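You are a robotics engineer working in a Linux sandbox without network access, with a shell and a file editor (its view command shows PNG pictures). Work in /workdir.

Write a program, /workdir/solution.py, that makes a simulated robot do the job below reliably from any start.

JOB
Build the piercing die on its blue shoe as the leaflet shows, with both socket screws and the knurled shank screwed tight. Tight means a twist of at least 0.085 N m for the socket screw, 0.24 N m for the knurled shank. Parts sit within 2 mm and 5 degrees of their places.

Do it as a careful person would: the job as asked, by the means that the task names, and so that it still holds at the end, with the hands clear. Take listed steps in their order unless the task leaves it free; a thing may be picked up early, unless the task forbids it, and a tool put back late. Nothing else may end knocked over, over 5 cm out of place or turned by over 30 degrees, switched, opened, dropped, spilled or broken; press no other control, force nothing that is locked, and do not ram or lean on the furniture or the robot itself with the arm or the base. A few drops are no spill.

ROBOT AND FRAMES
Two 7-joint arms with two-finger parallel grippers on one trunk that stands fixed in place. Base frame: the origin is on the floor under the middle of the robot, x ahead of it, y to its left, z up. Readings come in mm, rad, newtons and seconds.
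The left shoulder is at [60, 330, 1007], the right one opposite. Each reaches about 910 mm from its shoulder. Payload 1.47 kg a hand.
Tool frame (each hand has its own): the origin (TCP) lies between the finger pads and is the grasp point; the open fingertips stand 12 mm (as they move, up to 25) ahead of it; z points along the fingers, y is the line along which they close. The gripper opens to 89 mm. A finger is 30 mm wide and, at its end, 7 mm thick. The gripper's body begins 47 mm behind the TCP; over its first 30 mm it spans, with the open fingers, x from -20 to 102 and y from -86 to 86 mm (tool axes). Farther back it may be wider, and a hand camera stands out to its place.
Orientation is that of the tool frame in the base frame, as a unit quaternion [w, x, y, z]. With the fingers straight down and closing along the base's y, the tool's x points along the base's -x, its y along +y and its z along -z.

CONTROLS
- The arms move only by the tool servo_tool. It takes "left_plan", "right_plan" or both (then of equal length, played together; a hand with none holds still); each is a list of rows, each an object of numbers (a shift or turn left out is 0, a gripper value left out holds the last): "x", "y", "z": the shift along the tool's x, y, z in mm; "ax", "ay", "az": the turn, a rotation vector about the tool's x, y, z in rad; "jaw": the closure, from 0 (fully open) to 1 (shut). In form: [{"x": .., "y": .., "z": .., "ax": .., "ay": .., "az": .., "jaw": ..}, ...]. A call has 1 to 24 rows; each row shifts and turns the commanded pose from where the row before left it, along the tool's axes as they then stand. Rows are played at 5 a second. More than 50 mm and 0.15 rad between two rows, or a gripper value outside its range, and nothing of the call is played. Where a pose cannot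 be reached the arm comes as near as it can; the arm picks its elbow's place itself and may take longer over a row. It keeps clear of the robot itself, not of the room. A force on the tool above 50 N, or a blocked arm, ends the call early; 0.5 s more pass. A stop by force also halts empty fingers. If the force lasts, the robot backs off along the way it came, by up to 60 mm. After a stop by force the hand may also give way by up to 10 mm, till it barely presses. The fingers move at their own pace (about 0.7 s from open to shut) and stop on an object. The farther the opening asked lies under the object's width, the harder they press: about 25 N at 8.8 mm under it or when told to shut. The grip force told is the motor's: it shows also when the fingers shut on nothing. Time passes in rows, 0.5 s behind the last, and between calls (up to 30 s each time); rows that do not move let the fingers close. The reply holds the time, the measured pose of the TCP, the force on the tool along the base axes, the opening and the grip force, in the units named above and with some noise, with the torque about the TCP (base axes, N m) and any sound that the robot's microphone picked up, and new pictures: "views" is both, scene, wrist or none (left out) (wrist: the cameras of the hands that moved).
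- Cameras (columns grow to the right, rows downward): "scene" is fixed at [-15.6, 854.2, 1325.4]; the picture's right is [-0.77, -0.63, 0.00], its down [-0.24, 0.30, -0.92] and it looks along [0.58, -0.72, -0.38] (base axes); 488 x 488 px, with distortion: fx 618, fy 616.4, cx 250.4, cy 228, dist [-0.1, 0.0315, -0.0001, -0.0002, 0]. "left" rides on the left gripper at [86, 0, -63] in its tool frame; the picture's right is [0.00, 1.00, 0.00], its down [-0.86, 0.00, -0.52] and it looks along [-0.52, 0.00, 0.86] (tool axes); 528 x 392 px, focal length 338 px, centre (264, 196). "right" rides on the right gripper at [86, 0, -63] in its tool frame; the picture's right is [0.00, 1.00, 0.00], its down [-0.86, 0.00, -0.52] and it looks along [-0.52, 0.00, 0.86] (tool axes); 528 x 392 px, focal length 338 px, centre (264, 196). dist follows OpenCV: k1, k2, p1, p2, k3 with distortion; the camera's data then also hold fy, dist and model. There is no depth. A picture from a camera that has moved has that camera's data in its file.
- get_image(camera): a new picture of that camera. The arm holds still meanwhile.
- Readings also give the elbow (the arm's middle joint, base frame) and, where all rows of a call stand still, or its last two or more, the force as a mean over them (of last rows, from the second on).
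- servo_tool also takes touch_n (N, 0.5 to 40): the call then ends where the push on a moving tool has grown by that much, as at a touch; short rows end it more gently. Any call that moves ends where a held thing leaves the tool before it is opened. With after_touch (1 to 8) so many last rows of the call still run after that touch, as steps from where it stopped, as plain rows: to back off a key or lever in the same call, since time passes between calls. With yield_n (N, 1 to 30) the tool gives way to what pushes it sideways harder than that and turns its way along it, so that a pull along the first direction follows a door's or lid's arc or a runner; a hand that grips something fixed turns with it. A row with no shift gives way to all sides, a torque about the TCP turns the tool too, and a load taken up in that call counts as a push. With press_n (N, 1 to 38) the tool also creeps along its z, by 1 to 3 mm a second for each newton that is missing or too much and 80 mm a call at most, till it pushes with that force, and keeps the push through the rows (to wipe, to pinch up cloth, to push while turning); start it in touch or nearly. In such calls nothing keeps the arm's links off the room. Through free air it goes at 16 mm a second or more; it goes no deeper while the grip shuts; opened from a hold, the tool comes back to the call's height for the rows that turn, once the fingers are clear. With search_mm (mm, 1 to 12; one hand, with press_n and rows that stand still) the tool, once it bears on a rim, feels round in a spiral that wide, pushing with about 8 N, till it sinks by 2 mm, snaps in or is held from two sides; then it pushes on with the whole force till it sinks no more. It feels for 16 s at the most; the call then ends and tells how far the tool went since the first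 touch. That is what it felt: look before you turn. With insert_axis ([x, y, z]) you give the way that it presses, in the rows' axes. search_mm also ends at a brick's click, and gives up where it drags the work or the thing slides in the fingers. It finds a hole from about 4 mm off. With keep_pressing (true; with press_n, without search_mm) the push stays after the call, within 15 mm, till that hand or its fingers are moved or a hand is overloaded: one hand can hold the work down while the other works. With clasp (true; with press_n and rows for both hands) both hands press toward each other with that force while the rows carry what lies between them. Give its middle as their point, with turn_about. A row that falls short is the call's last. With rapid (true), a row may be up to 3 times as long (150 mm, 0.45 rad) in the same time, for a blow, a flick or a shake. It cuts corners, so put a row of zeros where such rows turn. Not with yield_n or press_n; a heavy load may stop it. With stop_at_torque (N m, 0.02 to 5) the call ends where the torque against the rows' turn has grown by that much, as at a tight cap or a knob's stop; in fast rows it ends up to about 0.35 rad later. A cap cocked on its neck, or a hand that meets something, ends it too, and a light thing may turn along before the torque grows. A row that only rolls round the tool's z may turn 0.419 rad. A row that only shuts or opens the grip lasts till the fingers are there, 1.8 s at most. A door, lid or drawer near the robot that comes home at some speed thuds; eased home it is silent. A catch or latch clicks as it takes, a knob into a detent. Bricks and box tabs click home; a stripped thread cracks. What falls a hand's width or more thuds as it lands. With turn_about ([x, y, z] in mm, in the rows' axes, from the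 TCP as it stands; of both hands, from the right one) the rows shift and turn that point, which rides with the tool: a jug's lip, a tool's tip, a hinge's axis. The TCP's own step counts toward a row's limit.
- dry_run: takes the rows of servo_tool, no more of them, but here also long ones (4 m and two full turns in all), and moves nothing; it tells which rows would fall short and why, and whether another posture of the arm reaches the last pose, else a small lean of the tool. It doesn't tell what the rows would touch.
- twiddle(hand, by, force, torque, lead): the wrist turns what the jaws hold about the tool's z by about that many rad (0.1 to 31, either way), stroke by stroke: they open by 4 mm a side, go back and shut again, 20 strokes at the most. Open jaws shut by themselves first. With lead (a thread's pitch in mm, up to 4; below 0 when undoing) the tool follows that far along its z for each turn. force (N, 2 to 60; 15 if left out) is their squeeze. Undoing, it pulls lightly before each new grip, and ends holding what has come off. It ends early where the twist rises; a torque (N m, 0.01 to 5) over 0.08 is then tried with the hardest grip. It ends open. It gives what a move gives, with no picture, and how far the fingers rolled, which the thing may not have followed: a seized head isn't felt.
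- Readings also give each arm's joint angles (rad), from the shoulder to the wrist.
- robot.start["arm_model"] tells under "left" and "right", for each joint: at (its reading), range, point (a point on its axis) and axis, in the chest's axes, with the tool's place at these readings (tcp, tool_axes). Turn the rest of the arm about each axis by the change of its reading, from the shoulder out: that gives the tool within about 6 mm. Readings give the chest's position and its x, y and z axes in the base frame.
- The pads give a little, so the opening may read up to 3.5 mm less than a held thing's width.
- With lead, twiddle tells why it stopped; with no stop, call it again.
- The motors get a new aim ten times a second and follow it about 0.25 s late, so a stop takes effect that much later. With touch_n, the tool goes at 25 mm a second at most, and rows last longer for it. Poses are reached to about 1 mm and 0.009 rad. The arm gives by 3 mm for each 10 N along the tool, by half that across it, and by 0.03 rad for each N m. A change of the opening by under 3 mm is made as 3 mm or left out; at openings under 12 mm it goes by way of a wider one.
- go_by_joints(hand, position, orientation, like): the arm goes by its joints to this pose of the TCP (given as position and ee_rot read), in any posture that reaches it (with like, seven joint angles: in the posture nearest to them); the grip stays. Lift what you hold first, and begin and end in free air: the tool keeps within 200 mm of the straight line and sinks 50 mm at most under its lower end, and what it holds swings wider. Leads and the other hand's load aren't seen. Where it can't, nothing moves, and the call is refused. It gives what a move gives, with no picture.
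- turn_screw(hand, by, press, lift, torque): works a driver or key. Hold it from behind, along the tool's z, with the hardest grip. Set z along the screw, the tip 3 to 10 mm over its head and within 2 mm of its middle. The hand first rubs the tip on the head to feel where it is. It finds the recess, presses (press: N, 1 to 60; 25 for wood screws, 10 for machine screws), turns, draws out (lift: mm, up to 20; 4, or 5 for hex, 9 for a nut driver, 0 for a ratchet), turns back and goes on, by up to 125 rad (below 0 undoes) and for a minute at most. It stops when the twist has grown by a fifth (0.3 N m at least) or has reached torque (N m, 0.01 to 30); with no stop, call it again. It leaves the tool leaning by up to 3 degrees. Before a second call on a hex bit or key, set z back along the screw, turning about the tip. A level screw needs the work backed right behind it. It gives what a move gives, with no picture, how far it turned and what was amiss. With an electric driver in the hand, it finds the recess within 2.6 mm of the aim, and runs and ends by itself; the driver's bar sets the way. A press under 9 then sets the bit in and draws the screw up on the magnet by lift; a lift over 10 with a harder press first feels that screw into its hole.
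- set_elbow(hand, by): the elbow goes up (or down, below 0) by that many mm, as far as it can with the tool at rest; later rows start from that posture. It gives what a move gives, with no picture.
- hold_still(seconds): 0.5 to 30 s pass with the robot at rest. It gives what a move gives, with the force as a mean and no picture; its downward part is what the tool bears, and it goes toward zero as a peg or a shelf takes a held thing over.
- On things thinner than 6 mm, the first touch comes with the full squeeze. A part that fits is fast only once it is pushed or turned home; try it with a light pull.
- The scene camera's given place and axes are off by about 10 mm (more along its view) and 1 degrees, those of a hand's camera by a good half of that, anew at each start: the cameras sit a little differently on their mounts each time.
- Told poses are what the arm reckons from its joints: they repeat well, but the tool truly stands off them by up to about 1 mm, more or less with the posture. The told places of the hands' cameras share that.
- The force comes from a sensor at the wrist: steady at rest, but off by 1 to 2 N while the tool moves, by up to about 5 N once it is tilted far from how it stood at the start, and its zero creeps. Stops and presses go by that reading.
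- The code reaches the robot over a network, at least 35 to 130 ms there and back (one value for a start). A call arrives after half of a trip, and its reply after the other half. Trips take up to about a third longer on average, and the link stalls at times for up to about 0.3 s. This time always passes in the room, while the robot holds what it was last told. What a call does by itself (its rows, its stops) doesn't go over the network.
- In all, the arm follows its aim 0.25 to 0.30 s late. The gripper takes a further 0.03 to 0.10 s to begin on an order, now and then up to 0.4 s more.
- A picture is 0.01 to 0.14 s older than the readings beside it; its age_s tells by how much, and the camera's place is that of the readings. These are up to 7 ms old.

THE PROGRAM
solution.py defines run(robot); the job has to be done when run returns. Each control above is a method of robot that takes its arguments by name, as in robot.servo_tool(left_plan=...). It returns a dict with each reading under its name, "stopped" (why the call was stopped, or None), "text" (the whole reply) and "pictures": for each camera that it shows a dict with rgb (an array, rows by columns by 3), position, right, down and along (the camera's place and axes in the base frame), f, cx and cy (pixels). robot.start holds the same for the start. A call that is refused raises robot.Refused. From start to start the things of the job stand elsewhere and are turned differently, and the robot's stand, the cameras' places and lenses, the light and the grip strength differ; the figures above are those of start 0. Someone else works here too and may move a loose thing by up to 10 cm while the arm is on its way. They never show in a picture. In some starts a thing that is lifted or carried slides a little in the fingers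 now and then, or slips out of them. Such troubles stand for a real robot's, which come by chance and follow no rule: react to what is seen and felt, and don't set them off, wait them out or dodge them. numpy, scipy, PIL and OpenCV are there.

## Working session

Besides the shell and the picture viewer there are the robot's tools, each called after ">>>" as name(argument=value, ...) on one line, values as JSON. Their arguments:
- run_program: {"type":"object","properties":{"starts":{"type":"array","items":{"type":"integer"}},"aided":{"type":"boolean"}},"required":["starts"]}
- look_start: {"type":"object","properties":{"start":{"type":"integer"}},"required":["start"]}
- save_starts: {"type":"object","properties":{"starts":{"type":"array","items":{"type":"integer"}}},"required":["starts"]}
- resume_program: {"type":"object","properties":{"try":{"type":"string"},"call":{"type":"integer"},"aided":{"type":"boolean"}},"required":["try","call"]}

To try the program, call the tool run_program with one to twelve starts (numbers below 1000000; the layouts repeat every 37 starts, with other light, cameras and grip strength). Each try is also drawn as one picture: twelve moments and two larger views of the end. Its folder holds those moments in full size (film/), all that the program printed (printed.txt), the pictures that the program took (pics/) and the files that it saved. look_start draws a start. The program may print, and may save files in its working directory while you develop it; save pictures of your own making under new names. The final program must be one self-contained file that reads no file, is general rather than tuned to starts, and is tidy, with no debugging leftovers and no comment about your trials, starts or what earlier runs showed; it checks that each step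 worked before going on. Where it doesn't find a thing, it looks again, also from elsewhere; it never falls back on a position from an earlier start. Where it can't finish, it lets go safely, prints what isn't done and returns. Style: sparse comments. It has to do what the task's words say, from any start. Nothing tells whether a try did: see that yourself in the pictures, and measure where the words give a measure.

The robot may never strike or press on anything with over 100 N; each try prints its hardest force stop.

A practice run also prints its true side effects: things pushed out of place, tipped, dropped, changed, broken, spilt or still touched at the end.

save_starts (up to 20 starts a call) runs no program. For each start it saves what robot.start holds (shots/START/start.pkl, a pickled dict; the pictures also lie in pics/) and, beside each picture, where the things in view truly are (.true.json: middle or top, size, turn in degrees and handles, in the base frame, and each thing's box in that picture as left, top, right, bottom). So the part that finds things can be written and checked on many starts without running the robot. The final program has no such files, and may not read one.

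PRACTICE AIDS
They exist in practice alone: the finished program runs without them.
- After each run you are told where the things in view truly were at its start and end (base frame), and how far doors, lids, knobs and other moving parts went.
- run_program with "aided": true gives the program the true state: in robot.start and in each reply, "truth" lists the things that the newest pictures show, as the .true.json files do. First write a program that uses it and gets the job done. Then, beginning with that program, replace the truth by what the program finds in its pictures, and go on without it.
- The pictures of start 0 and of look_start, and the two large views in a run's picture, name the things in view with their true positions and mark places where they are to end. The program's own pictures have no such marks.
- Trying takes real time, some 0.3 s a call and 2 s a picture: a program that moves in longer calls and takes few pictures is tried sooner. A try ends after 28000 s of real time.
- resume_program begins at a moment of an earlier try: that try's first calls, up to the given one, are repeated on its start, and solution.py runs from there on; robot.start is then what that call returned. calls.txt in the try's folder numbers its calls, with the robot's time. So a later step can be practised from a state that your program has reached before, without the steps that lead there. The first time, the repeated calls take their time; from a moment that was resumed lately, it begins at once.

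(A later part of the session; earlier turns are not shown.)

```bash
cd /workdir && ls && ls dev dev/src runs && wc -l dev/src/* dev/hooks.py && cat dev/src/10_geom.py dev/src/20_vision.py
```

```text
dev
pics
runs
shots
solution.py
start0
dev:
base.py
build.sh
cal.pkl
core.py
hooks.py
lay.py
log.py
mont.py
mounts.pkl
show.py
src
t1.py
t2.py
t3.py
t4.py
t5.py
t6.py
t7.py
t8.py
t9.py
v0.py

dev/src:
10_geom.py
20_vision.py
30_arm.py
40_bench.py
50_job.py

runs:
003_start0
004_start0
005_start0
006_start0
006_start1
006_start11
006_start2
006_start21
006_start3
006_start4
006_start5
006_start6
006_start7
006_start8
006_start9
007_start13
007_start16
007_start19
007_start27
007_start28
007_start34
007_start5
007_start6
008_start0
008_start13
008_start16
008_start5
009_start0
009_start1
009_start2
009_start3
  199 dev/src/10_geom.py
  274 dev/src/20_vision.py
  141 dev/src/30_arm.py
  126 dev/src/40_bench.py
  203 dev/src/50_job.py
   39 dev/hooks.py
  982 total
"""Builds the piercing die. Lengths are in mm, angles in rad unless a name says degrees."""
import math

import cv2
import numpy as np
from scipy.spatial.transform import Rotation

UP = np.array([0.0, 0.0, 1.0])


class Trouble(Exception):
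    """A step did not work out."""


def rot(vector):
    return Rotation.from_rotvec(vector).as_matrix()


def rotvec(matrix):
    return Rotation.from_matrix(matrix).as_rotvec()


def spin(degrees):
    return rot([0, 0, math.radians(degrees)])


def pointing(heading, tilt):
    """Fingers tilted from straight down toward the heading (degrees), the camera on that side."""
    return spin(heading) @ np.diag([1.0, -1.0, -1.0]) @ rot([0, math.radians(tilt), 0])


def bearing(vector):
    return math.degrees(math.atan2(vector[1], vector[0]))


def wrap(degrees, period=360):
    return (degrees + period / 2) % period - period / 2


def unit(vector):
    return vector / (np.linalg.norm(vector, axis=-1, keepdims=True) + 1e-12)


def circle(x, y, z, radius, step=1.2):
    a = np.linspace(0, 2 * np.pi, max(16, int(2 * np.pi * radius / step)), endpoint=False)
    return np.stack([x + radius * np.cos(a), y + radius * np.sin(a), z + 0 * a,
                     -np.sin(a), np.cos(a), 0 * a], 1)


def segment(a, b, step=3.0):
    a, b = np.array(a, float), np.array(b, float)
    t = np.linspace(0, 1, max(3, int(np.linalg.norm(b - a) / step)))[:, None]
    return np.hstack([a + (b - a) * t, np.tile(unit(b - a), (len(t), 1))])


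def rectangle(length, width, z, cut, step=3.0):
    a, b = length / 2, width / 2
    return np.vstack([segment([cut - a, s * b, z], [a - cut, s * b, z], step) for s in (-1, 1)]
                     + [segment([s * a, cut - b, z], [s * a, b - cut, z], step) for s in (-1, 1)])


class Shape:
    """Tubes (radius, z0, z1), slabs (length, width, z0, z1) and rims (x, y, z, radius).

    Edges are rows of a point and its tangent; the origin is the middle of the underside.
    """

    def __init__(self, tubes=(), slabs=(), rims=()):
        self.tubes, self.slabs, self.rims = list(tubes), list(slabs), list(rims)
        self.height = max(s[-1] for s in self.tubes + self.slabs)
        self.radius = max([t[0] for t in self.tubes] + [math.hypot(*s[:2]) / 2 for s in self.slabs])
        cloud = []
        for radius, z0, z1 in self.tubes:
            cloud += [circle(0, 0, z, radius, 6)[:, :3] for z in np.linspace(z0, z1, int((z1 - z0) / 8) + 2)]
        for length, width, z0, z1 in self.slabs:
            x, y = np.meshgrid(np.linspace(-length / 2, length / 2, int(length / 7) + 2),
                               np.linspace(-width / 2, width / 2, int(width / 7) + 2))
            cloud += [np.stack([x.ravel(), y.ravel(), np.full(x.size, z1)], 1),
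                      rectangle(length, width, (z0 + z1) / 2, 0, 6)[:, :3],
                      rectangle(length, width, z0, 0, 6)[:, :3]]
        self.cloud = np.vstack(cloud)

    def contains(self, points, grow):
        x, y, z = np.moveaxis(points, -1, 0)
        hit = np.zeros(x.shape, bool)
        for radius, z0, z1 in self.tubes:
            hit |= (np.hypot(x, y) < max(radius + grow, 0.75 * radius)) & (z > z0 - grow) & (z < z1 + grow)
        for length, width, z0, z1 in self.slabs:
            hit |= (abs(x) < length / 2 + grow) & (abs(y) < width / 2 + grow) & (z > z0 - grow) & (z < z1 + grow)
        return hit

    def top_edges(self):
        edges = [circle(*rim) for rim in self.rims if rim[2] > self.height - 2]
        edges += [rectangle(s[0], s[1], s[3], 6, 1.5) for s in self.slabs if s[3] == self.height]
        return np.vstack(edges)

    def edges(self, eye):
        edges = [circle(*rim) for rim in self.rims]
        for radius, z0, z1 in self.tubes:
            far = math.hypot(eye[0], eye[1])
            if far > 1.3 * radius and z1 - z0 > 8:
                for side in (-1, 1):
                    a = math.atan2(eye[1], eye[0]) + side * math.acos(radius / far)
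                    x, y = radius * math.cos(a), radius * math.sin(a)
                    edges.append(segment([x, y, z0 + 2], [x, y, z1 - 2]))
        for length, width, z0, z1 in self.slabs:
            low = rectangle(length, width, z0, 7, 6)
            outward = np.where(abs(low[:, 3:4]) > 0.5, [0, 1, 0], [1, 0, 0]) * np.sign(low[:, :3])
            edges += [rectangle(length, width, z1, 7), low[(unit(eye - low[:, :3]) * outward).sum(1) > 0.15]]
        return np.vstack(edges)


def mirrored(z, *holes):
    return [(s * x, s * y, z, radius) for x, y, radius in holes for s in (-1, 1)]


def round_rims(*rims):
    return [(0, 0, z, radius) for radius, z in rims]


SHAPES = {
    "shoe": Shape(slabs=[(230, 100, 0, 22)],
                  rims=mirrored(21, (85, 0, 9.12), (19, 0, 5.45), (46, 12, 4.08), (46, -12, 2.87))),
    "rack": Shape(slabs=[(135, 100, 0, 22)]),
    "die block": Shape(slabs=[(116, 48, 0, 15)], rims=mirrored(14.2, (19, 0, 8.2), (46, 12, 4.2), (46, -12, 3.0))),
    "stripper": Shape(slabs=[(116, 48, 0, 12)], rims=mirrored(11.2, (19, 0, 5.3), (46, 12, 4.2), (46, -12, 3.0))),
    "punch plate": Shape(slabs=[(210, 46, 0, 10)], rims=mirrored(9.5, (85, 0, 9.5), (19, 0, 7.5)) + [(0, 0, 9.5, 4.2)]),
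    "backing plate": Shape(slabs=[(210, 46, 0, 8)], rims=mirrored(7.5, (85, 0, 9.5)) + [(0, 0, 7.5, 5.0)]),
    "dowel": Shape([(4, 0, 45)], rims=round_rims((3.3, 45), (4, 44), (4, 1))),
    "pillar": Shape([(9, 0, 100)], rims=round_rims((8, 100), (9, 98.5), (9, 1))),
    "bush": Shape([(8, 0, 15)], rims=round_rims((7.7, 15), (5.3, 15), (8, 0.5))),
    "spring": Shape([(13.2, 0, 50)], rims=round_rims((13.1, 49), (10.2, 49.5))),
    "screw": Shape([(2.5, 0, 30), (5, 30, 38)], rims=round_rims((4.8, 38), (3, 38), (2.5, 0.5))),
    "punch": Shape([(5, 0, 33), (7, 33, 38)], rims=round_rims((6.9, 38), (5, 0.5))),
    "shank": Shape([(4, 0, 15), (16.5, 15, 28), (12.5, 28, 64)], rims=round_rims((11.3, 64), (12.5, 62.5), (16.2, 28))),
    "key": Shape([(2.5, 0, 96)], [(58, 16, 96, 112)]),
    "tube": Shape([(6, 0, 30)], rims=round_rims((6, 30), (3.6, 30))),
}


class Part:
    """A thing of the job and where it is believed to be."""

    def __init__(self, kind, p, R=np.eye(3)):
        self.kind, self.shape = kind, SHAPES[kind]
        self.p, self.R = np.array(p, float), np.array(R)
        self.score = 0.0

    def at(self, *local):
        return self.p + self.R @ np.array(local, float)

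    def moved(self, p=None, R=None):
        return Part(self.kind, self.p if p is None else p, self.R if R is None else R)

    @property
    def top(self):
        return self.at(0, 0, self.shape.height)

    @property
    def middle(self):
        return self.at(0, 0, self.shape.height / 2)

    @property
    def yaw(self):
        return bearing(self.R[:, 0])

    @property
    def lean(self):
        return math.degrees(math.acos(min(1.0, max(-1.0, self.R[2, 2]))))

    def cloud(self):
        return self.shape.cloud @ self.R.T + self.p

    def contains(self, points, grow=0.0):
        return self.shape.contains((points - self.p) @ self.R, grow)


def fingertip(width):
    """How far the fingertips stand ahead of the TCP."""
    return 25 - 13.3 * (max(width, 0) / 89) ** 2.6


def hand_boxes(width):
    """Centres and half sizes of boxes round the hand, in the tool frame; fingers come first."""
    tip, half = fingertip(width), width / 2
    boxes = []
    for x, y0, y1, z0, z1 in ((15.3, half, half + 7.5, tip - 42, tip),
                              (9, half + 7, half + 14, tip - 45, tip - 8),
                              (13, max(half - 10, 0), half + 24, tip - 58, tip - 42),
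                              (10, 20, max(half + 44, 54), tip - 100, tip - 56)):
        boxes += [(-x, x, y0, y1, z0, z1), (-x, x, -y1, -y0, z0, z1)]
    boxes += [(-20, 20, -51, 51, -77, -47), (-28, 28, -51, 51, -100, -77), (-37, 37, -47, 47, -150, -100),
              (-58, -30, -19, 19, -128, -82), (72, 114, -24, 24, -106, -58), (30, 80, -8, 8, -128, -85),
              (-44, 44, -44, 44, -290, -150)]
    boxes = np.array(boxes, float)
    return (boxes[:, 1::2] + boxes[:, ::2]) / 2, (boxes[:, 1::2] - boxes[:, ::2]) / 2


CORNERS = np.array([[x, y, z] for x in (-1, 1) for y in (-1, 1) for z in (-1, 1)], float)


# ---------------------------------------------------------------- vision

MOUNT_P = np.array([86.2, 0.0, -63.3])
MOUNT_R = rot(rotvec(np.array([[0, 1, 0], [-0.8558, 0, -0.5173], [-0.5173, 0, 0.8558]]).T))


class View:
    """A hand camera's picture. `mount` is the camera's offset and turn on its mount, shared with the arm."""

    def __init__(self, picture, tcp, width, mount):
        self.rgb = np.asarray(picture["rgb"], np.uint8)
        self.focal = picture["f"]
        self.centre = np.array([picture["cx"], picture["cy"]]) - 0.5
        axes = np.stack([picture["right"], picture["down"], picture["along"]], 1)
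        self.tool_R = rot(rotvec(axes)) @ MOUNT_R.T
        self.tcp, self.width, self.mount = np.array(tcp, float), width, mount
        self.image = cv2.GaussianBlur(16 * np.sqrt(self.rgb.astype(np.float32) + 6), (0, 0), 0.6)

    def camera(self):
        return (self.tcp + self.tool_R @ (MOUNT_P + self.mount[:3]),
                self.tool_R @ MOUNT_R @ rot(self.mount[3:]))

    def project(self, points):
        eye, axes = self.camera()
        d = (points - eye) @ axes
        return d[..., :2] / np.maximum(d[..., 2:], 1.0) * self.focal + self.centre

    def ground(self, pixels, z):
        eye, axes = self.camera()
        pixels = np.asarray(pixels, float)
        d = np.concatenate([(pixels - self.centre) / self.focal, np.ones(pixels.shape[:-1] + (1,))], -1) @ axes.T
        return eye + d * ((z - eye[2]) / np.minimum(d[..., 2:], -0.05))

    def paint(self, mask, points):
        hull = cv2.convexHull(np.round(np.clip(self.project(points), -3000, 3000)).astype(np.int32))
        cv2.fillConvexPoly(mask, hull, 1)

    def blocked(self, grow=3, parts=()):
        """Pixels on the fingers, on the given parts or at the picture's border."""
        mask = np.zeros(self.rgb.shape[:2], np.uint8)
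        centres, halves = hand_boxes(self.width)
        for centre, half in zip(centres[:6], halves[:6]):
            self.paint(mask, (centre + CORNERS * half) @ self.tool_R.T + self.tcp)
        for part in parts:
            self.paint(mask, part.cloud())
        mask[[0, -1]] = mask[:, [0, -1]] = 1
        return cv2.dilate(mask, np.ones((2 * grow + 1, 2 * grow + 1), np.uint8)) > 0

    def lookup(self, array, points):
        pixels = np.round(self.project(points)).astype(int)
        return array[np.clip(pixels[..., 1], 0, array.shape[0] - 1), np.clip(pixels[..., 0], 0, array.shape[1] - 1)]

    def sees(self, points, part=None, others=(), grow=3):
        """Which points are hidden neither by the fingers, nor by their own part, nor by the others."""
        seen = ~self.lookup(self.blocked(grow), points)
        eye = self.camera()[0]
        rays = points[:, None] + unit(eye - points)[:, None] * np.arange(1.5, 110, 2.0)[:, None]
        low, high = rays.min((0, 1)), rays.max((0, 1))
        if part is not None:
            seen &= ~part.contains(rays, -1.3).any(1)
        for other in others:
            cloud = other.cloud()
            if (cloud.max(0) > low).all() and (cloud.min(0) < high).all():
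                seen &= ~other.contains(rays, -0.3 if other.shape.slabs else 1.0).any(1)
        return seen

    def edge_offsets(self, pixels, normals, reach):
        """Offset along each normal to the strongest edge within reach, and that edge's strength."""
        t = np.arange(-reach - 1, reach + 1.01, 0.5)
        grid = pixels[:, None] + normals[:, None] * t[:, None]
        along = (normals[:, ::-1] * [1, -1])[:, None]
        profile = sum(cv2.remap(self.image, (grid + k * along).astype(np.float32), None, cv2.INTER_LINEAR,
                                borderMode=cv2.BORDER_REPLICATE) for k in (-0.7, 0, 0.7)) / 3
        slope = np.linalg.norm(profile[:, 2:] - profile[:, :-2], axis=2)
        t = t[2:-2]
        peak = (slope[:, 1:-1] >= slope[:, :-2]) & (slope[:, 1:-1] >= slope[:, 2:])
        k = np.argmax(slope[:, 1:-1] * peak * np.exp(-0.5 * (t / reach) ** 2), 1)
        i = np.arange(len(pixels))
        a, b, c = slope[i, k], slope[i, k + 1], slope[i, k + 2]
        return t[k] + np.clip(0.25 * (a - c) / np.minimum(a - 2 * b + c, -1e-6), -0.5, 0.5), b * peak[i, k]


def align(edges_at, views, sigma, reaches):
    """Finds the parameters at which the edges, one array for each view, lie on the pictures' edges.

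    Returns them with the share of the edge points that found a match.
    """
    sigma = np.array(sigma, float)
    free = np.flatnonzero(sigma)
    x = np.zeros(len(sigma))

    def pixels_at(x):
        return np.vstack([view.project(edges[:, :3]) for view, edges in zip(views, edges_at(x))])

    for reach in reaches:
        normals, targets, weights = [], [], []
        for view, edges in zip(views, edges_at(x)):
            pixels = view.project(edges[:, :3])
            normal = unit(view.project(edges[:, :3] + 0.1 * edges[:, 3:]) - pixels)[:, ::-1] * [1, -1]
            offset, strength = view.edge_offsets(pixels, normal, reach)
            normals.append(normal)
            targets.append(pixels + normal * offset[:, None])
            weights.append(np.clip((strength - 2.5) / 6, 0, 1))
        normals, targets, weights = np.vstack(normals), np.vstack(targets), np.concatenate(weights)

        def miss(x):
            return ((pixels_at(x) - targets) * normals).sum(1)

        r = miss(x)
        J = np.stack([(miss(x + np.eye(len(x))[i] * sigma * 1e-3) - r) / 1e-3 for i in free], 1)
        step = np.zeros(len(free))
        for scale in (0.7, 0.45, 0.3, 0.3):
            w = weights / (1 + ((r + J @ step) / (scale * reach)) ** 2) ** 2
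            step = -np.linalg.solve(J.T @ (J * w[:, None]) + np.eye(len(free)), J.T @ (w * r) + x[free] / sigma[free])
        x[free] += step * sigma[free]
    return x, float(np.mean(weights * (abs(miss(x)) < 0.9)))


def visible_edges(part, view, others=(), grow=3):
    edges = part.shape.edges(part.R.T @ (view.camera()[0] - part.p))
    return edges[view.sees(edges[:, :3] @ part.R.T + part.p, part, others, grow)]


def placed(edges, p, R):
    return np.hstack([edges[:, :3] @ R.T + p, edges[:, 3:] @ R.T])


def fit(part, views, sigma, reaches=(4, 2.5, 1.5, 1.5), others=(), axes=np.eye(3), riders=()):
    """A copy of the part, shifted along and turned about the axes (as far as sigma allows) to suit the views.

    Riders move with the part and add their edges; others only hide it.
    """
    group = [part, *riders]
    seen = []
    for view in views:
        edges = np.vstack([placed(visible_edges(one, view, [o for o in [*group, *others] if o is not one]),
                                  one.p - part.top, one.R) for one in group])
        if len(edges) >= 10:
            seen.append((view, edges))
    if not seen:
        return part.moved()

    def edges_at(x):
        return [placed(edges, part.top + axes @ x[:3], rot(axes @ x[3:])) for _, edges in seen]

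    x, score = align(edges_at, [view for view, _ in seen], sigma, reaches)
    turn = rot(axes @ x[3:])
    result = part.moved(part.top + axes @ x[:3] + turn @ (part.p - part.top), turn @ part.R)
    result.score = score * min(1.0, sum(len(edges) for _, edges in seen) / 30)
    return result


def finger_edges(width):
    half = width / 2
    edges = []
    for s in (-1, 1):
        edges += [segment([15, s * (half + 7.7), -6.3], [15, s * (half + 7.7), 8.7], 1),
                  segment([15, s * (half + 3), 10.7], [15, s * (half + 6), 10.7], 0.5),
                  segment([11, s * half, 11.15], [-10, s * half, 11.15], 1.4),
                  segment([-14.3, s * half, 7.15], [-14.3, s * half, -3.85], 1.1)]
    return np.vstack(edges)


def calibrate(shoe, views, mount):
    """Fits the camera's mount and the shoe's pose together, from several views with open fingers."""
    outline = rectangle(230, 100, 22, 10, 5)
    for rough, reaches in ((True, (25, 16, 10, 6, 4)), (False, (3, 2, 2)), (None, (6, 4, 3, 2, 2))):
        start = mount.copy()
        if rough:
            seen = [outline[view.sees(outline[:, :3] @ shoe.R.T + shoe.p, grow=22)] for view in views]
        else:
            seen = [visible_edges(shoe, view, grow=5) for view in views]
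        seen = [(view, edges) for view, edges in zip(views, seen) if len(edges) > 10]
        fingers = [(view, placed(finger_edges(view.width), view.tcp, view.tool_R)) for view in views if rough is None]

        def edges_at(x):
            mount[:] = start + x[4:]
            p, R = shoe.p + x[:3], rot([0, 0, x[3]]) @ shoe.R
            return [placed(edges, p, R) for _, edges in seen] + [edges for _, edges in fingers]

        x, score = align(edges_at, [view for view, _ in seen + fingers],
                         [20, 20, 20, 0.1, 6, 6, 6, 0.02, 0.02, 0.02], reaches)
        mount[:] = start + x[4:]
        shoe = shoe.moved(shoe.p + x[:3], rot([0, 0, x[3]]) @ shoe.R)
    shoe.score = score
    return shoe


def edge_map(views, z, low, size, cell):
    """Edge directions (doubled angles, as complex numbers) in the plane at height z."""
    x, y = np.meshgrid(low[0] + np.arange(size[0] * cell) + 0.5 - cell / 2,
                       low[1] + np.arange(size[1] * cell) + 0.5 - cell / 2, indexing="ij")
    points = np.stack([x, y, np.full(x.shape, z)], -1)
    total, count = np.zeros(x.shape + (2,), np.float32), np.zeros(x.shape, np.float32)
    for view in views:
        pixels = view.project(points).astype(np.float32)
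        flat = cv2.GaussianBlur(cv2.remap(view.image, pixels, None, cv2.INTER_LINEAR), (0, 0), 0.6)
        gx, gy = np.gradient(flat, axis=(0, 1))
        tensor = np.stack([(gx * gx - gy * gy).sum(2), 2 * (gx * gy).sum(2)], -1)
        valid = cv2.remap((~view.blocked(6)).astype(np.uint8), pixels, None, cv2.INTER_NEAREST)
        total += tensor * (valid / (np.linalg.norm(tensor, axis=2) + 30))[..., None]
        count += valid
    field = cv2.resize(total / np.maximum(count, 1)[..., None], (size[1], size[0]), interpolation=cv2.INTER_AREA)
    return field[..., 0] + 1j * field[..., 1]


def scan(kind, views, z, count=4):
    """The most likely poses of a part that stands upright with its underside at height z."""
    shape = SHAPES[kind]
    cell = 2 if shape.slabs else 1
    corners = np.vstack([view.ground([[0, 0], [528, 0], [0, 392], [528, 392]], z) for view in views])[:, :2]
    low = np.maximum(corners.min(0), [380, -750]) - shape.radius
    high = np.minimum(corners.max(0), [1020, 750]) + shape.radius
    size = [cv2.getOptimalDFTSize(int(s / cell) + 1) for s in high - low]
    spectrum = np.fft.fft2(edge_map(views, z + shape.height, low, size, cell))
    best, best_yaw = np.full(size, -1.0), np.zeros(size)
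    edges = shape.top_edges()
    for yaw in np.arange(-180, 0, 2.0 if shape.radius > 90 else 3.0) if shape.slabs else [0.0]:
        turned = placed(edges, 0, spin(yaw))
        template = np.zeros(size, complex)
        index = np.round(turned[:, :2] / cell).astype(int)
        np.add.at(template, (index[:, 0], index[:, 1]), -(turned[:, 3] + 1j * turned[:, 4]) ** 2 / len(edges))
        score = np.fft.ifft2(spectrum * np.conj(np.fft.fft2(template))).real
        best_yaw[score > best] = yaw
        best = np.maximum(best, score)
    found = []
    for _ in range(count):
        i, j = np.unravel_index(best.argmax(), size)
        part = Part(kind, [low[0] + i * cell, low[1] + j * cell, z], spin(best_yaw[i, j]))
        part.score = best[i, j]
        found.append(part)
        cv2.circle(best, (int(j), int(i)), int(min(shape.radius * 1.5, 40) / cell), -1, -1)
    return found


def colour(part, views, others=()):
    """Median colour (logarithms) of a part's top face."""
    shape = part.shape
    if shape.slabs:
        length, width = shape.slabs[-1][:2]
        local = rectangle(length - 10, width - 10, shape.height, 0)[:, :3]
    else:
        local = circle(0, 0, shape.height, 0.8 * shape.tubes[-1][0])[:, :3]
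    points = local @ part.R.T + part.p
    samples = np.vstack([view.lookup(view.rgb, points)[view.sees(points, None, others)] for view in views])
    return np.log(np.median(samples, 0) + 4.0) if len(samples) > 4 else None


def bench_colour(views):
    return np.log(np.median(np.vstack([view.rgb[~view.blocked(5)][::7] for view in views]), 0) + 4.0)


# Tints relative to the bench's mat: red minus green, blue minus green, and the range of brightness.
TINTS = {
    "shoe": (0.0, 0.36, -0.8, 0.8),
    "rack": (0.43, -0.26, -0.6, 0.9),
    "stripper": (0.34, -0.5, -0.6, 1.1),
    "die block": (0.21, 0.15, -0.35, 1.3),
    "punch plate": (0.21, 0.15, -0.2, 1.3),
    "backing plate": (0.18, 0.22, -1.8, -0.15),
    "bush": (0.14, 0.16, -2.2, -0.1),
    "spring": (-0.42, -0.27, -1.4, 0.6),
}


def tint_suits(part, views, mat):
    found = colour(part, views)
    if found is None:
        return False
    red, green, blue = found - mat
    want_red, want_blue, dark, bright = TINTS[part.kind]
    return math.hypot(red - green - want_red, blue - green - want_blue) < 0.27 and dark < green < bright
```

```bash
cd /workdir && cat dev/src/30_arm.py dev/src/40_bench.py
```

```text
# ---------------------------------------------------------------- arms

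OPEN = 88.8


def floats(values):
    return [float(v) for v in values]


class Arm:
    """Moves one arm by absolute poses. `p` and `R` follow the commanded pose, `held` is in the tool frame."""

    def __init__(self, robot, side):
        self.robot, self.side = robot, side
        self.sign = 1 if side == "left" else -1
        self.shoulder = np.array([60.0, 330.0 * self.sign, 1007.0])
        self.mount = np.zeros(6)
        self.reply = robot.start
        self.p, self.R = self.pose()
        self.readings = 1
        self.held = None
        self.parked = False

    def read(self, name):
        return np.array(self.reply[f"{self.side}_{name}"], float)

    def pose(self):
        w, x, y, z = self.read("ee_rot")
        return self.read("position"), Rotation.from_quat([x, y, z, w]).as_matrix()

    @property
    def width(self):
        return float(self.read("width"))

    def load(self, pose=None):
        """The held part in the base frame."""
        p, R = pose or self.pose()
        return self.held.moved(p + R @ self.held.p, R @ self.held.R)

    def hold(self, part):
        p, R = self.pose()
        self.held = part.moved(R.T @ (part.p - p), R.T @ part.R)

    def wrist(self, p, R):
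        """The tool's axis level with the wrist, and the wrist's place when the arm is stretched."""
        centre = p - 246.8 * R[:, 2]
        toward = self.shoulder - centre
        return centre, centre + 76 * unit(toward - (toward @ R[:, 2]) * R[:, 2])

    def spare_reach(self, p, R):
        return 648.8 - np.linalg.norm(self.shoulder - self.wrist(p, R)[1])

    def clearance(self, p, R, width, points, skip_fingers=False):
        """Distance from the hand and the forearm to the nearest of the points."""
        centres, halves = (part[4 * skip_fingers:] for part in hand_boxes(width))
        local = (points - p) @ R
        local = local[(abs(local[:, 0] - 25) < 115) & (abs(local[:, 1]) < 115) & (local[:, 2] < 50)]
        gap = 25.0
        if len(local):
            gap = np.sqrt((np.maximum(abs(local[:, None] - centres) - halves, 0) ** 2).sum(2).min())
        centre, wrist = self.wrist(p, R)
        tall = points[points[:, 2] > wrist[2] - 80]
        for a, b in ((centre, wrist), (wrist, self.shoulder)) if len(tall) else ():
            t = np.clip((tall - a) @ (b - a) / ((b - a) @ (b - a)), 0, 1)
            gap = min(gap, np.linalg.norm(tall - a - t[:, None] * (b - a), axis=1).min() - 52)
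        return min(gap, 25.0)

    def hang(self, R, width=None):
        """How far the hand and its load hang below the TCP."""
        centres, halves = hand_boxes(self.width if width is None else width)
        lowest = ((centres[:, None] + CORNERS * halves[:, None]) @ R[2]).min()
        if self.held:
            lowest = min(lowest, self.load((np.zeros(3), R)).cloud()[:, 2].min())
        return -lowest

    def rows_to(self, p, R, step):
        turn = rotvec(self.R.T @ R)
        n = max(1, math.ceil(max(np.linalg.norm(p - self.p) / step, np.linalg.norm(turn) / 0.14)))
        rows = [dict(zip(("x", "y", "z", "ax", "ay", "az"),
                         floats([*((self.R @ rot(turn * i / n)).T @ (p - self.p) / n), *(turn / n)])))
                for i in range(n)]
        self.p, self.R = np.array(p, float), R
        return rows

    def follow(self, *items, step=45.0, settle=1, look=False, free=True, **options):
        """Plays poses (p, R), openings (a number) and plain rows. Returns whether it got to the end."""
        rows = []
        for item in items:
            if isinstance(item, tuple):
                rows += self.rows_to(np.array(item[0], float), item[1], step)
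            else:
                rows.append(item if isinstance(item, dict) else {"jaw": float(np.clip(1 - item / OPEN, 0, 1))})
        rows += [{}] * settle
        self.parked = False
        for first in range(0, len(rows), 24):
            views = {"views": "wrist"} if look and first + 24 >= len(rows) else {}
            self.reply = self.robot.servo_tool(**{self.side + "_plan": rows[first:first + 24]}, **views, **options)
            if self.reply["stopped"] or "out of reach" in self.reply["text"]:
                self.resync()
                return False
        if "press_n" in options:
            self.resync()
        elif free and settle:
            self.readings = min(self.readings + 1, 6)
            p, R = self.pose()
            self.p = self.p + (p - self.p) / self.readings
            self.R = self.R @ rot(rotvec(self.R.T @ R) / self.readings)
        return True

    def resync(self):
        self.p, self.R = self.pose()
        self.readings = 0

    def go(self, *items, **options):
        if not self.follow(*items, **options):
            raise Trouble(f"the {self.side} arm was stopped on its way")

    def approach(self, p, R, point, look=False):
        """Goes to a pose and corrects until a point that rides with the tool (given in its frame) is there."""
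        self.go((p, R), step=20, look=look)
        for _ in range(3):
            now_p, now_R = self.pose()
            error = (p + R @ point - now_p - now_R @ point) * [1, 1, 0]
            if np.linalg.norm(error) < 0.4:
                break
            self.go((self.p + error, self.R), free=False, look=look)

    def view(self):
        picture = (self.reply.get("pictures") or {}).get(self.side)
        if picture is None:
            picture = self.robot.get_image(camera=self.side)["pictures"][self.side]
        return View(picture, self.read("position"), self.width, self.mount)

    def swing(self, p, R):
        """Goes by the joints to the posture with the elbow up and the camera on the far side."""
        x, y, z, w = Rotation.from_matrix(R).as_quat()
        self.reply = self.robot.go_by_joints(hand=self.side, position=floats(p), orientation=floats([w, x, y, z]),
                                             like=[0.3, 0.2, 0.0, 1.9, 0.0, 0.8, 0.0])
        self.resync()


# ---------------------------------------------------------------- the bench

# What stands in the two racks: kind, place on the rack, height of the underside over the bench.
RACKS = {
    "left": [("pillar", -40, 30, 6), ("pillar", 40, 30, 6), ("dowel", -45, -30, 6), ("dowel", 0, -30, 6),
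             ("shank", 45, -30, 7.5)],
    "right": [("punch", -45, -30, 6), ("punch", 0, -30, 6), ("screw", 45, -30, 6), ("screw", 45, 30, 6),
              ("tube", -30, 30, 22), ("key", -30, 30, 6)],
}
REST_HEIGHT = 13.0
FLAT = [3, 3, 0, 0, 0, 0.05]
UPRIGHT = [3, 3, 0, 0, 0, 0]


class Bench:
    """Knows where things are, and moves the arms among them."""

    def __init__(self, robot):
        self.robot = robot
        self.left, self.right = Arm(robot, "left"), Arm(robot, "right")
        self.z = 740.0
        self.shoe = None
        self.racks = {}
        self.loose = []
        self.built = []
        self.mat = None

    def other(self, arm):
        return self.right if arm is self.left else self.left

    def things(self, *except_for):
        everything = [self.shoe, *self.built, *self.racks.values(), *self.loose]
        return [part for part in everything if part and not any(part is e for e in except_for)]

    def cloud(self, *except_for):
        return np.vstack([part.cloud() for part in self.things(*except_for)])

    def safe_height(self, arm, R, width=None):
        tallest = max([self.z + 118] + [part.cloud()[:, 2].max() for part in self.things()])
        return tallest + 18 + arm.hang(R, width)

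    def way(self, arm, p, R):
        """Poses that lead up, across and down to the goal."""
        height = max(self.safe_height(arm, arm.R), self.safe_height(arm, R))
        poses = []
        if arm.p[2] < height:
            poses += [(np.array([*arm.p[:2], height]), arm.R), {}]
        if p[2] < height:
            poses += [(np.array([*p[:2], height]), R), {}]
        return poses + [(np.array(p, float), R)]

    def travel(self, arm, p, R, width=None, look=False):
        self.park(self.other(arm))
        way = self.way(arm, p, R)
        if width is not None:
            way.insert(2 if arm.p[2] < self.safe_height(arm, arm.R) else 0, width)
        arm.go(*way, step=32 if arm.held else 45, look=look)

    def park(self, arm):
        if not arm.parked:
            arm.go(*self.way(arm, [480, 390 * arm.sign, 1000], pointing(0, 20)))
            arm.parked = True

    def glance(self, arm, x, y, height=280, heading=0, tilt=28):
        self.travel(arm, [x, y, self.z + height], pointing(heading, tilt), OPEN if not arm.held else None, look=True)
        return arm.view()

    def overview(self):
        """Pictures of the whole working area from both hands."""
        views = []
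        for arm in (self.left, self.right):
            views += [self.glance(arm, x, y * arm.sign - 45, height, 0, tilt)
                      for x, y, height, tilt in ((600, 250, 280, 28), (760, 180, 230, 36), (590, 50, 260, 28))]
        return views

    def find(self, kind, views, z, count=1, known=()):
        """Up to `count` upright parts of that kind, other than the known ones."""
        found = []
        for guess in scan(kind, views, z, 3 * count + 6):
            if guess.score < 0.25 or any(k.contains(guess.middle, 2) or k.contains(guess.top, 2) for k in known):
                continue
            part = fit(guess, views, FLAT if guess.shape.slabs else UPRIGHT, others=known)
            if part.score > 0.45 and tint_suits(part, views, self.mat):
                found.append((guess.score + part.score, part))
        chosen = []
        for _, part in sorted(found, key=lambda pair: -pair[0]):
            if len(chosen) < count and not any(c.contains(part.middle, 5) for c in chosen):
                chosen.append(part)
        return chosen

    def calibrate(self, arm, guess):
        views = []
        x, y = guess.p[:2]
        for dx, dy, height, heading, tilt in ((-30, 30, 175, -25, 30), (-30, 40, 165, -65, 30),
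                                              (-50, 10, 160, 10, 18), (-25, 15, 165, -10, 40)):
            views.append(self.glance(arm, x + dx, y + dy * arm.sign, height, heading * arm.sign, tilt))
        start = max((scan("shoe", views[:1], self.z + dz, 1)[0] for dz in (-12, 0, 12)),
                    key=lambda part: part.score - (np.linalg.norm(part.p[:2] - guess.p[:2]) > 30))
        shoe = calibrate(start, views, arm.mount)
        if shoe.score < 0.6:
            raise Trouble(f"the {arm.side} camera could not be calibrated on the shoe")
        return shoe

    def survey(self):
        for arm in (self.left, self.right):
            arm.swing([520, 300 * arm.sign, 1020], pointing(0, 20))
            arm.parked = True
        views = self.overview()
        self.mat = bench_colour(views)
        guesses = [part for view in (views[2], views[5]) for dz in (-15, 0, 15)
                   for part in scan("shoe", [view], self.z + dz, 2) if tint_suits(part, [view], self.mat)]
        if not guesses:
            raise Trouble("the shoe was not found")
        guess = max(guesses, key=lambda part: part.score)
        a, b = self.calibrate(self.right, guess), self.calibrate(self.left, guess)
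        self.shoe = Part("shoe", (a.p + b.p) / 2, spin(a.yaw + wrap(b.yaw - a.yaw, 180) / 2))
        self.z = self.shoe.p[2]
        for rack in self.find("rack", views, self.z, 2, [self.shoe]):
            side = "left" if rack.p[1] > self.shoe.p[1] else "right"
            self.racks[side] = rack
            self.loose += [Part(kind, rack.at(u, v, z), rack.R) for kind, u, v, z in RACKS[side]]
        for kind, z, count in (("die block", 0, 1), ("stripper", 0, 1), ("punch plate", REST_HEIGHT, 1),
                               ("backing plate", REST_HEIGHT, 1), ("spring", 0, 2), ("bush", 0, 2)):
            self.loose += self.find(kind, views, self.z + z, count, self.things())
```

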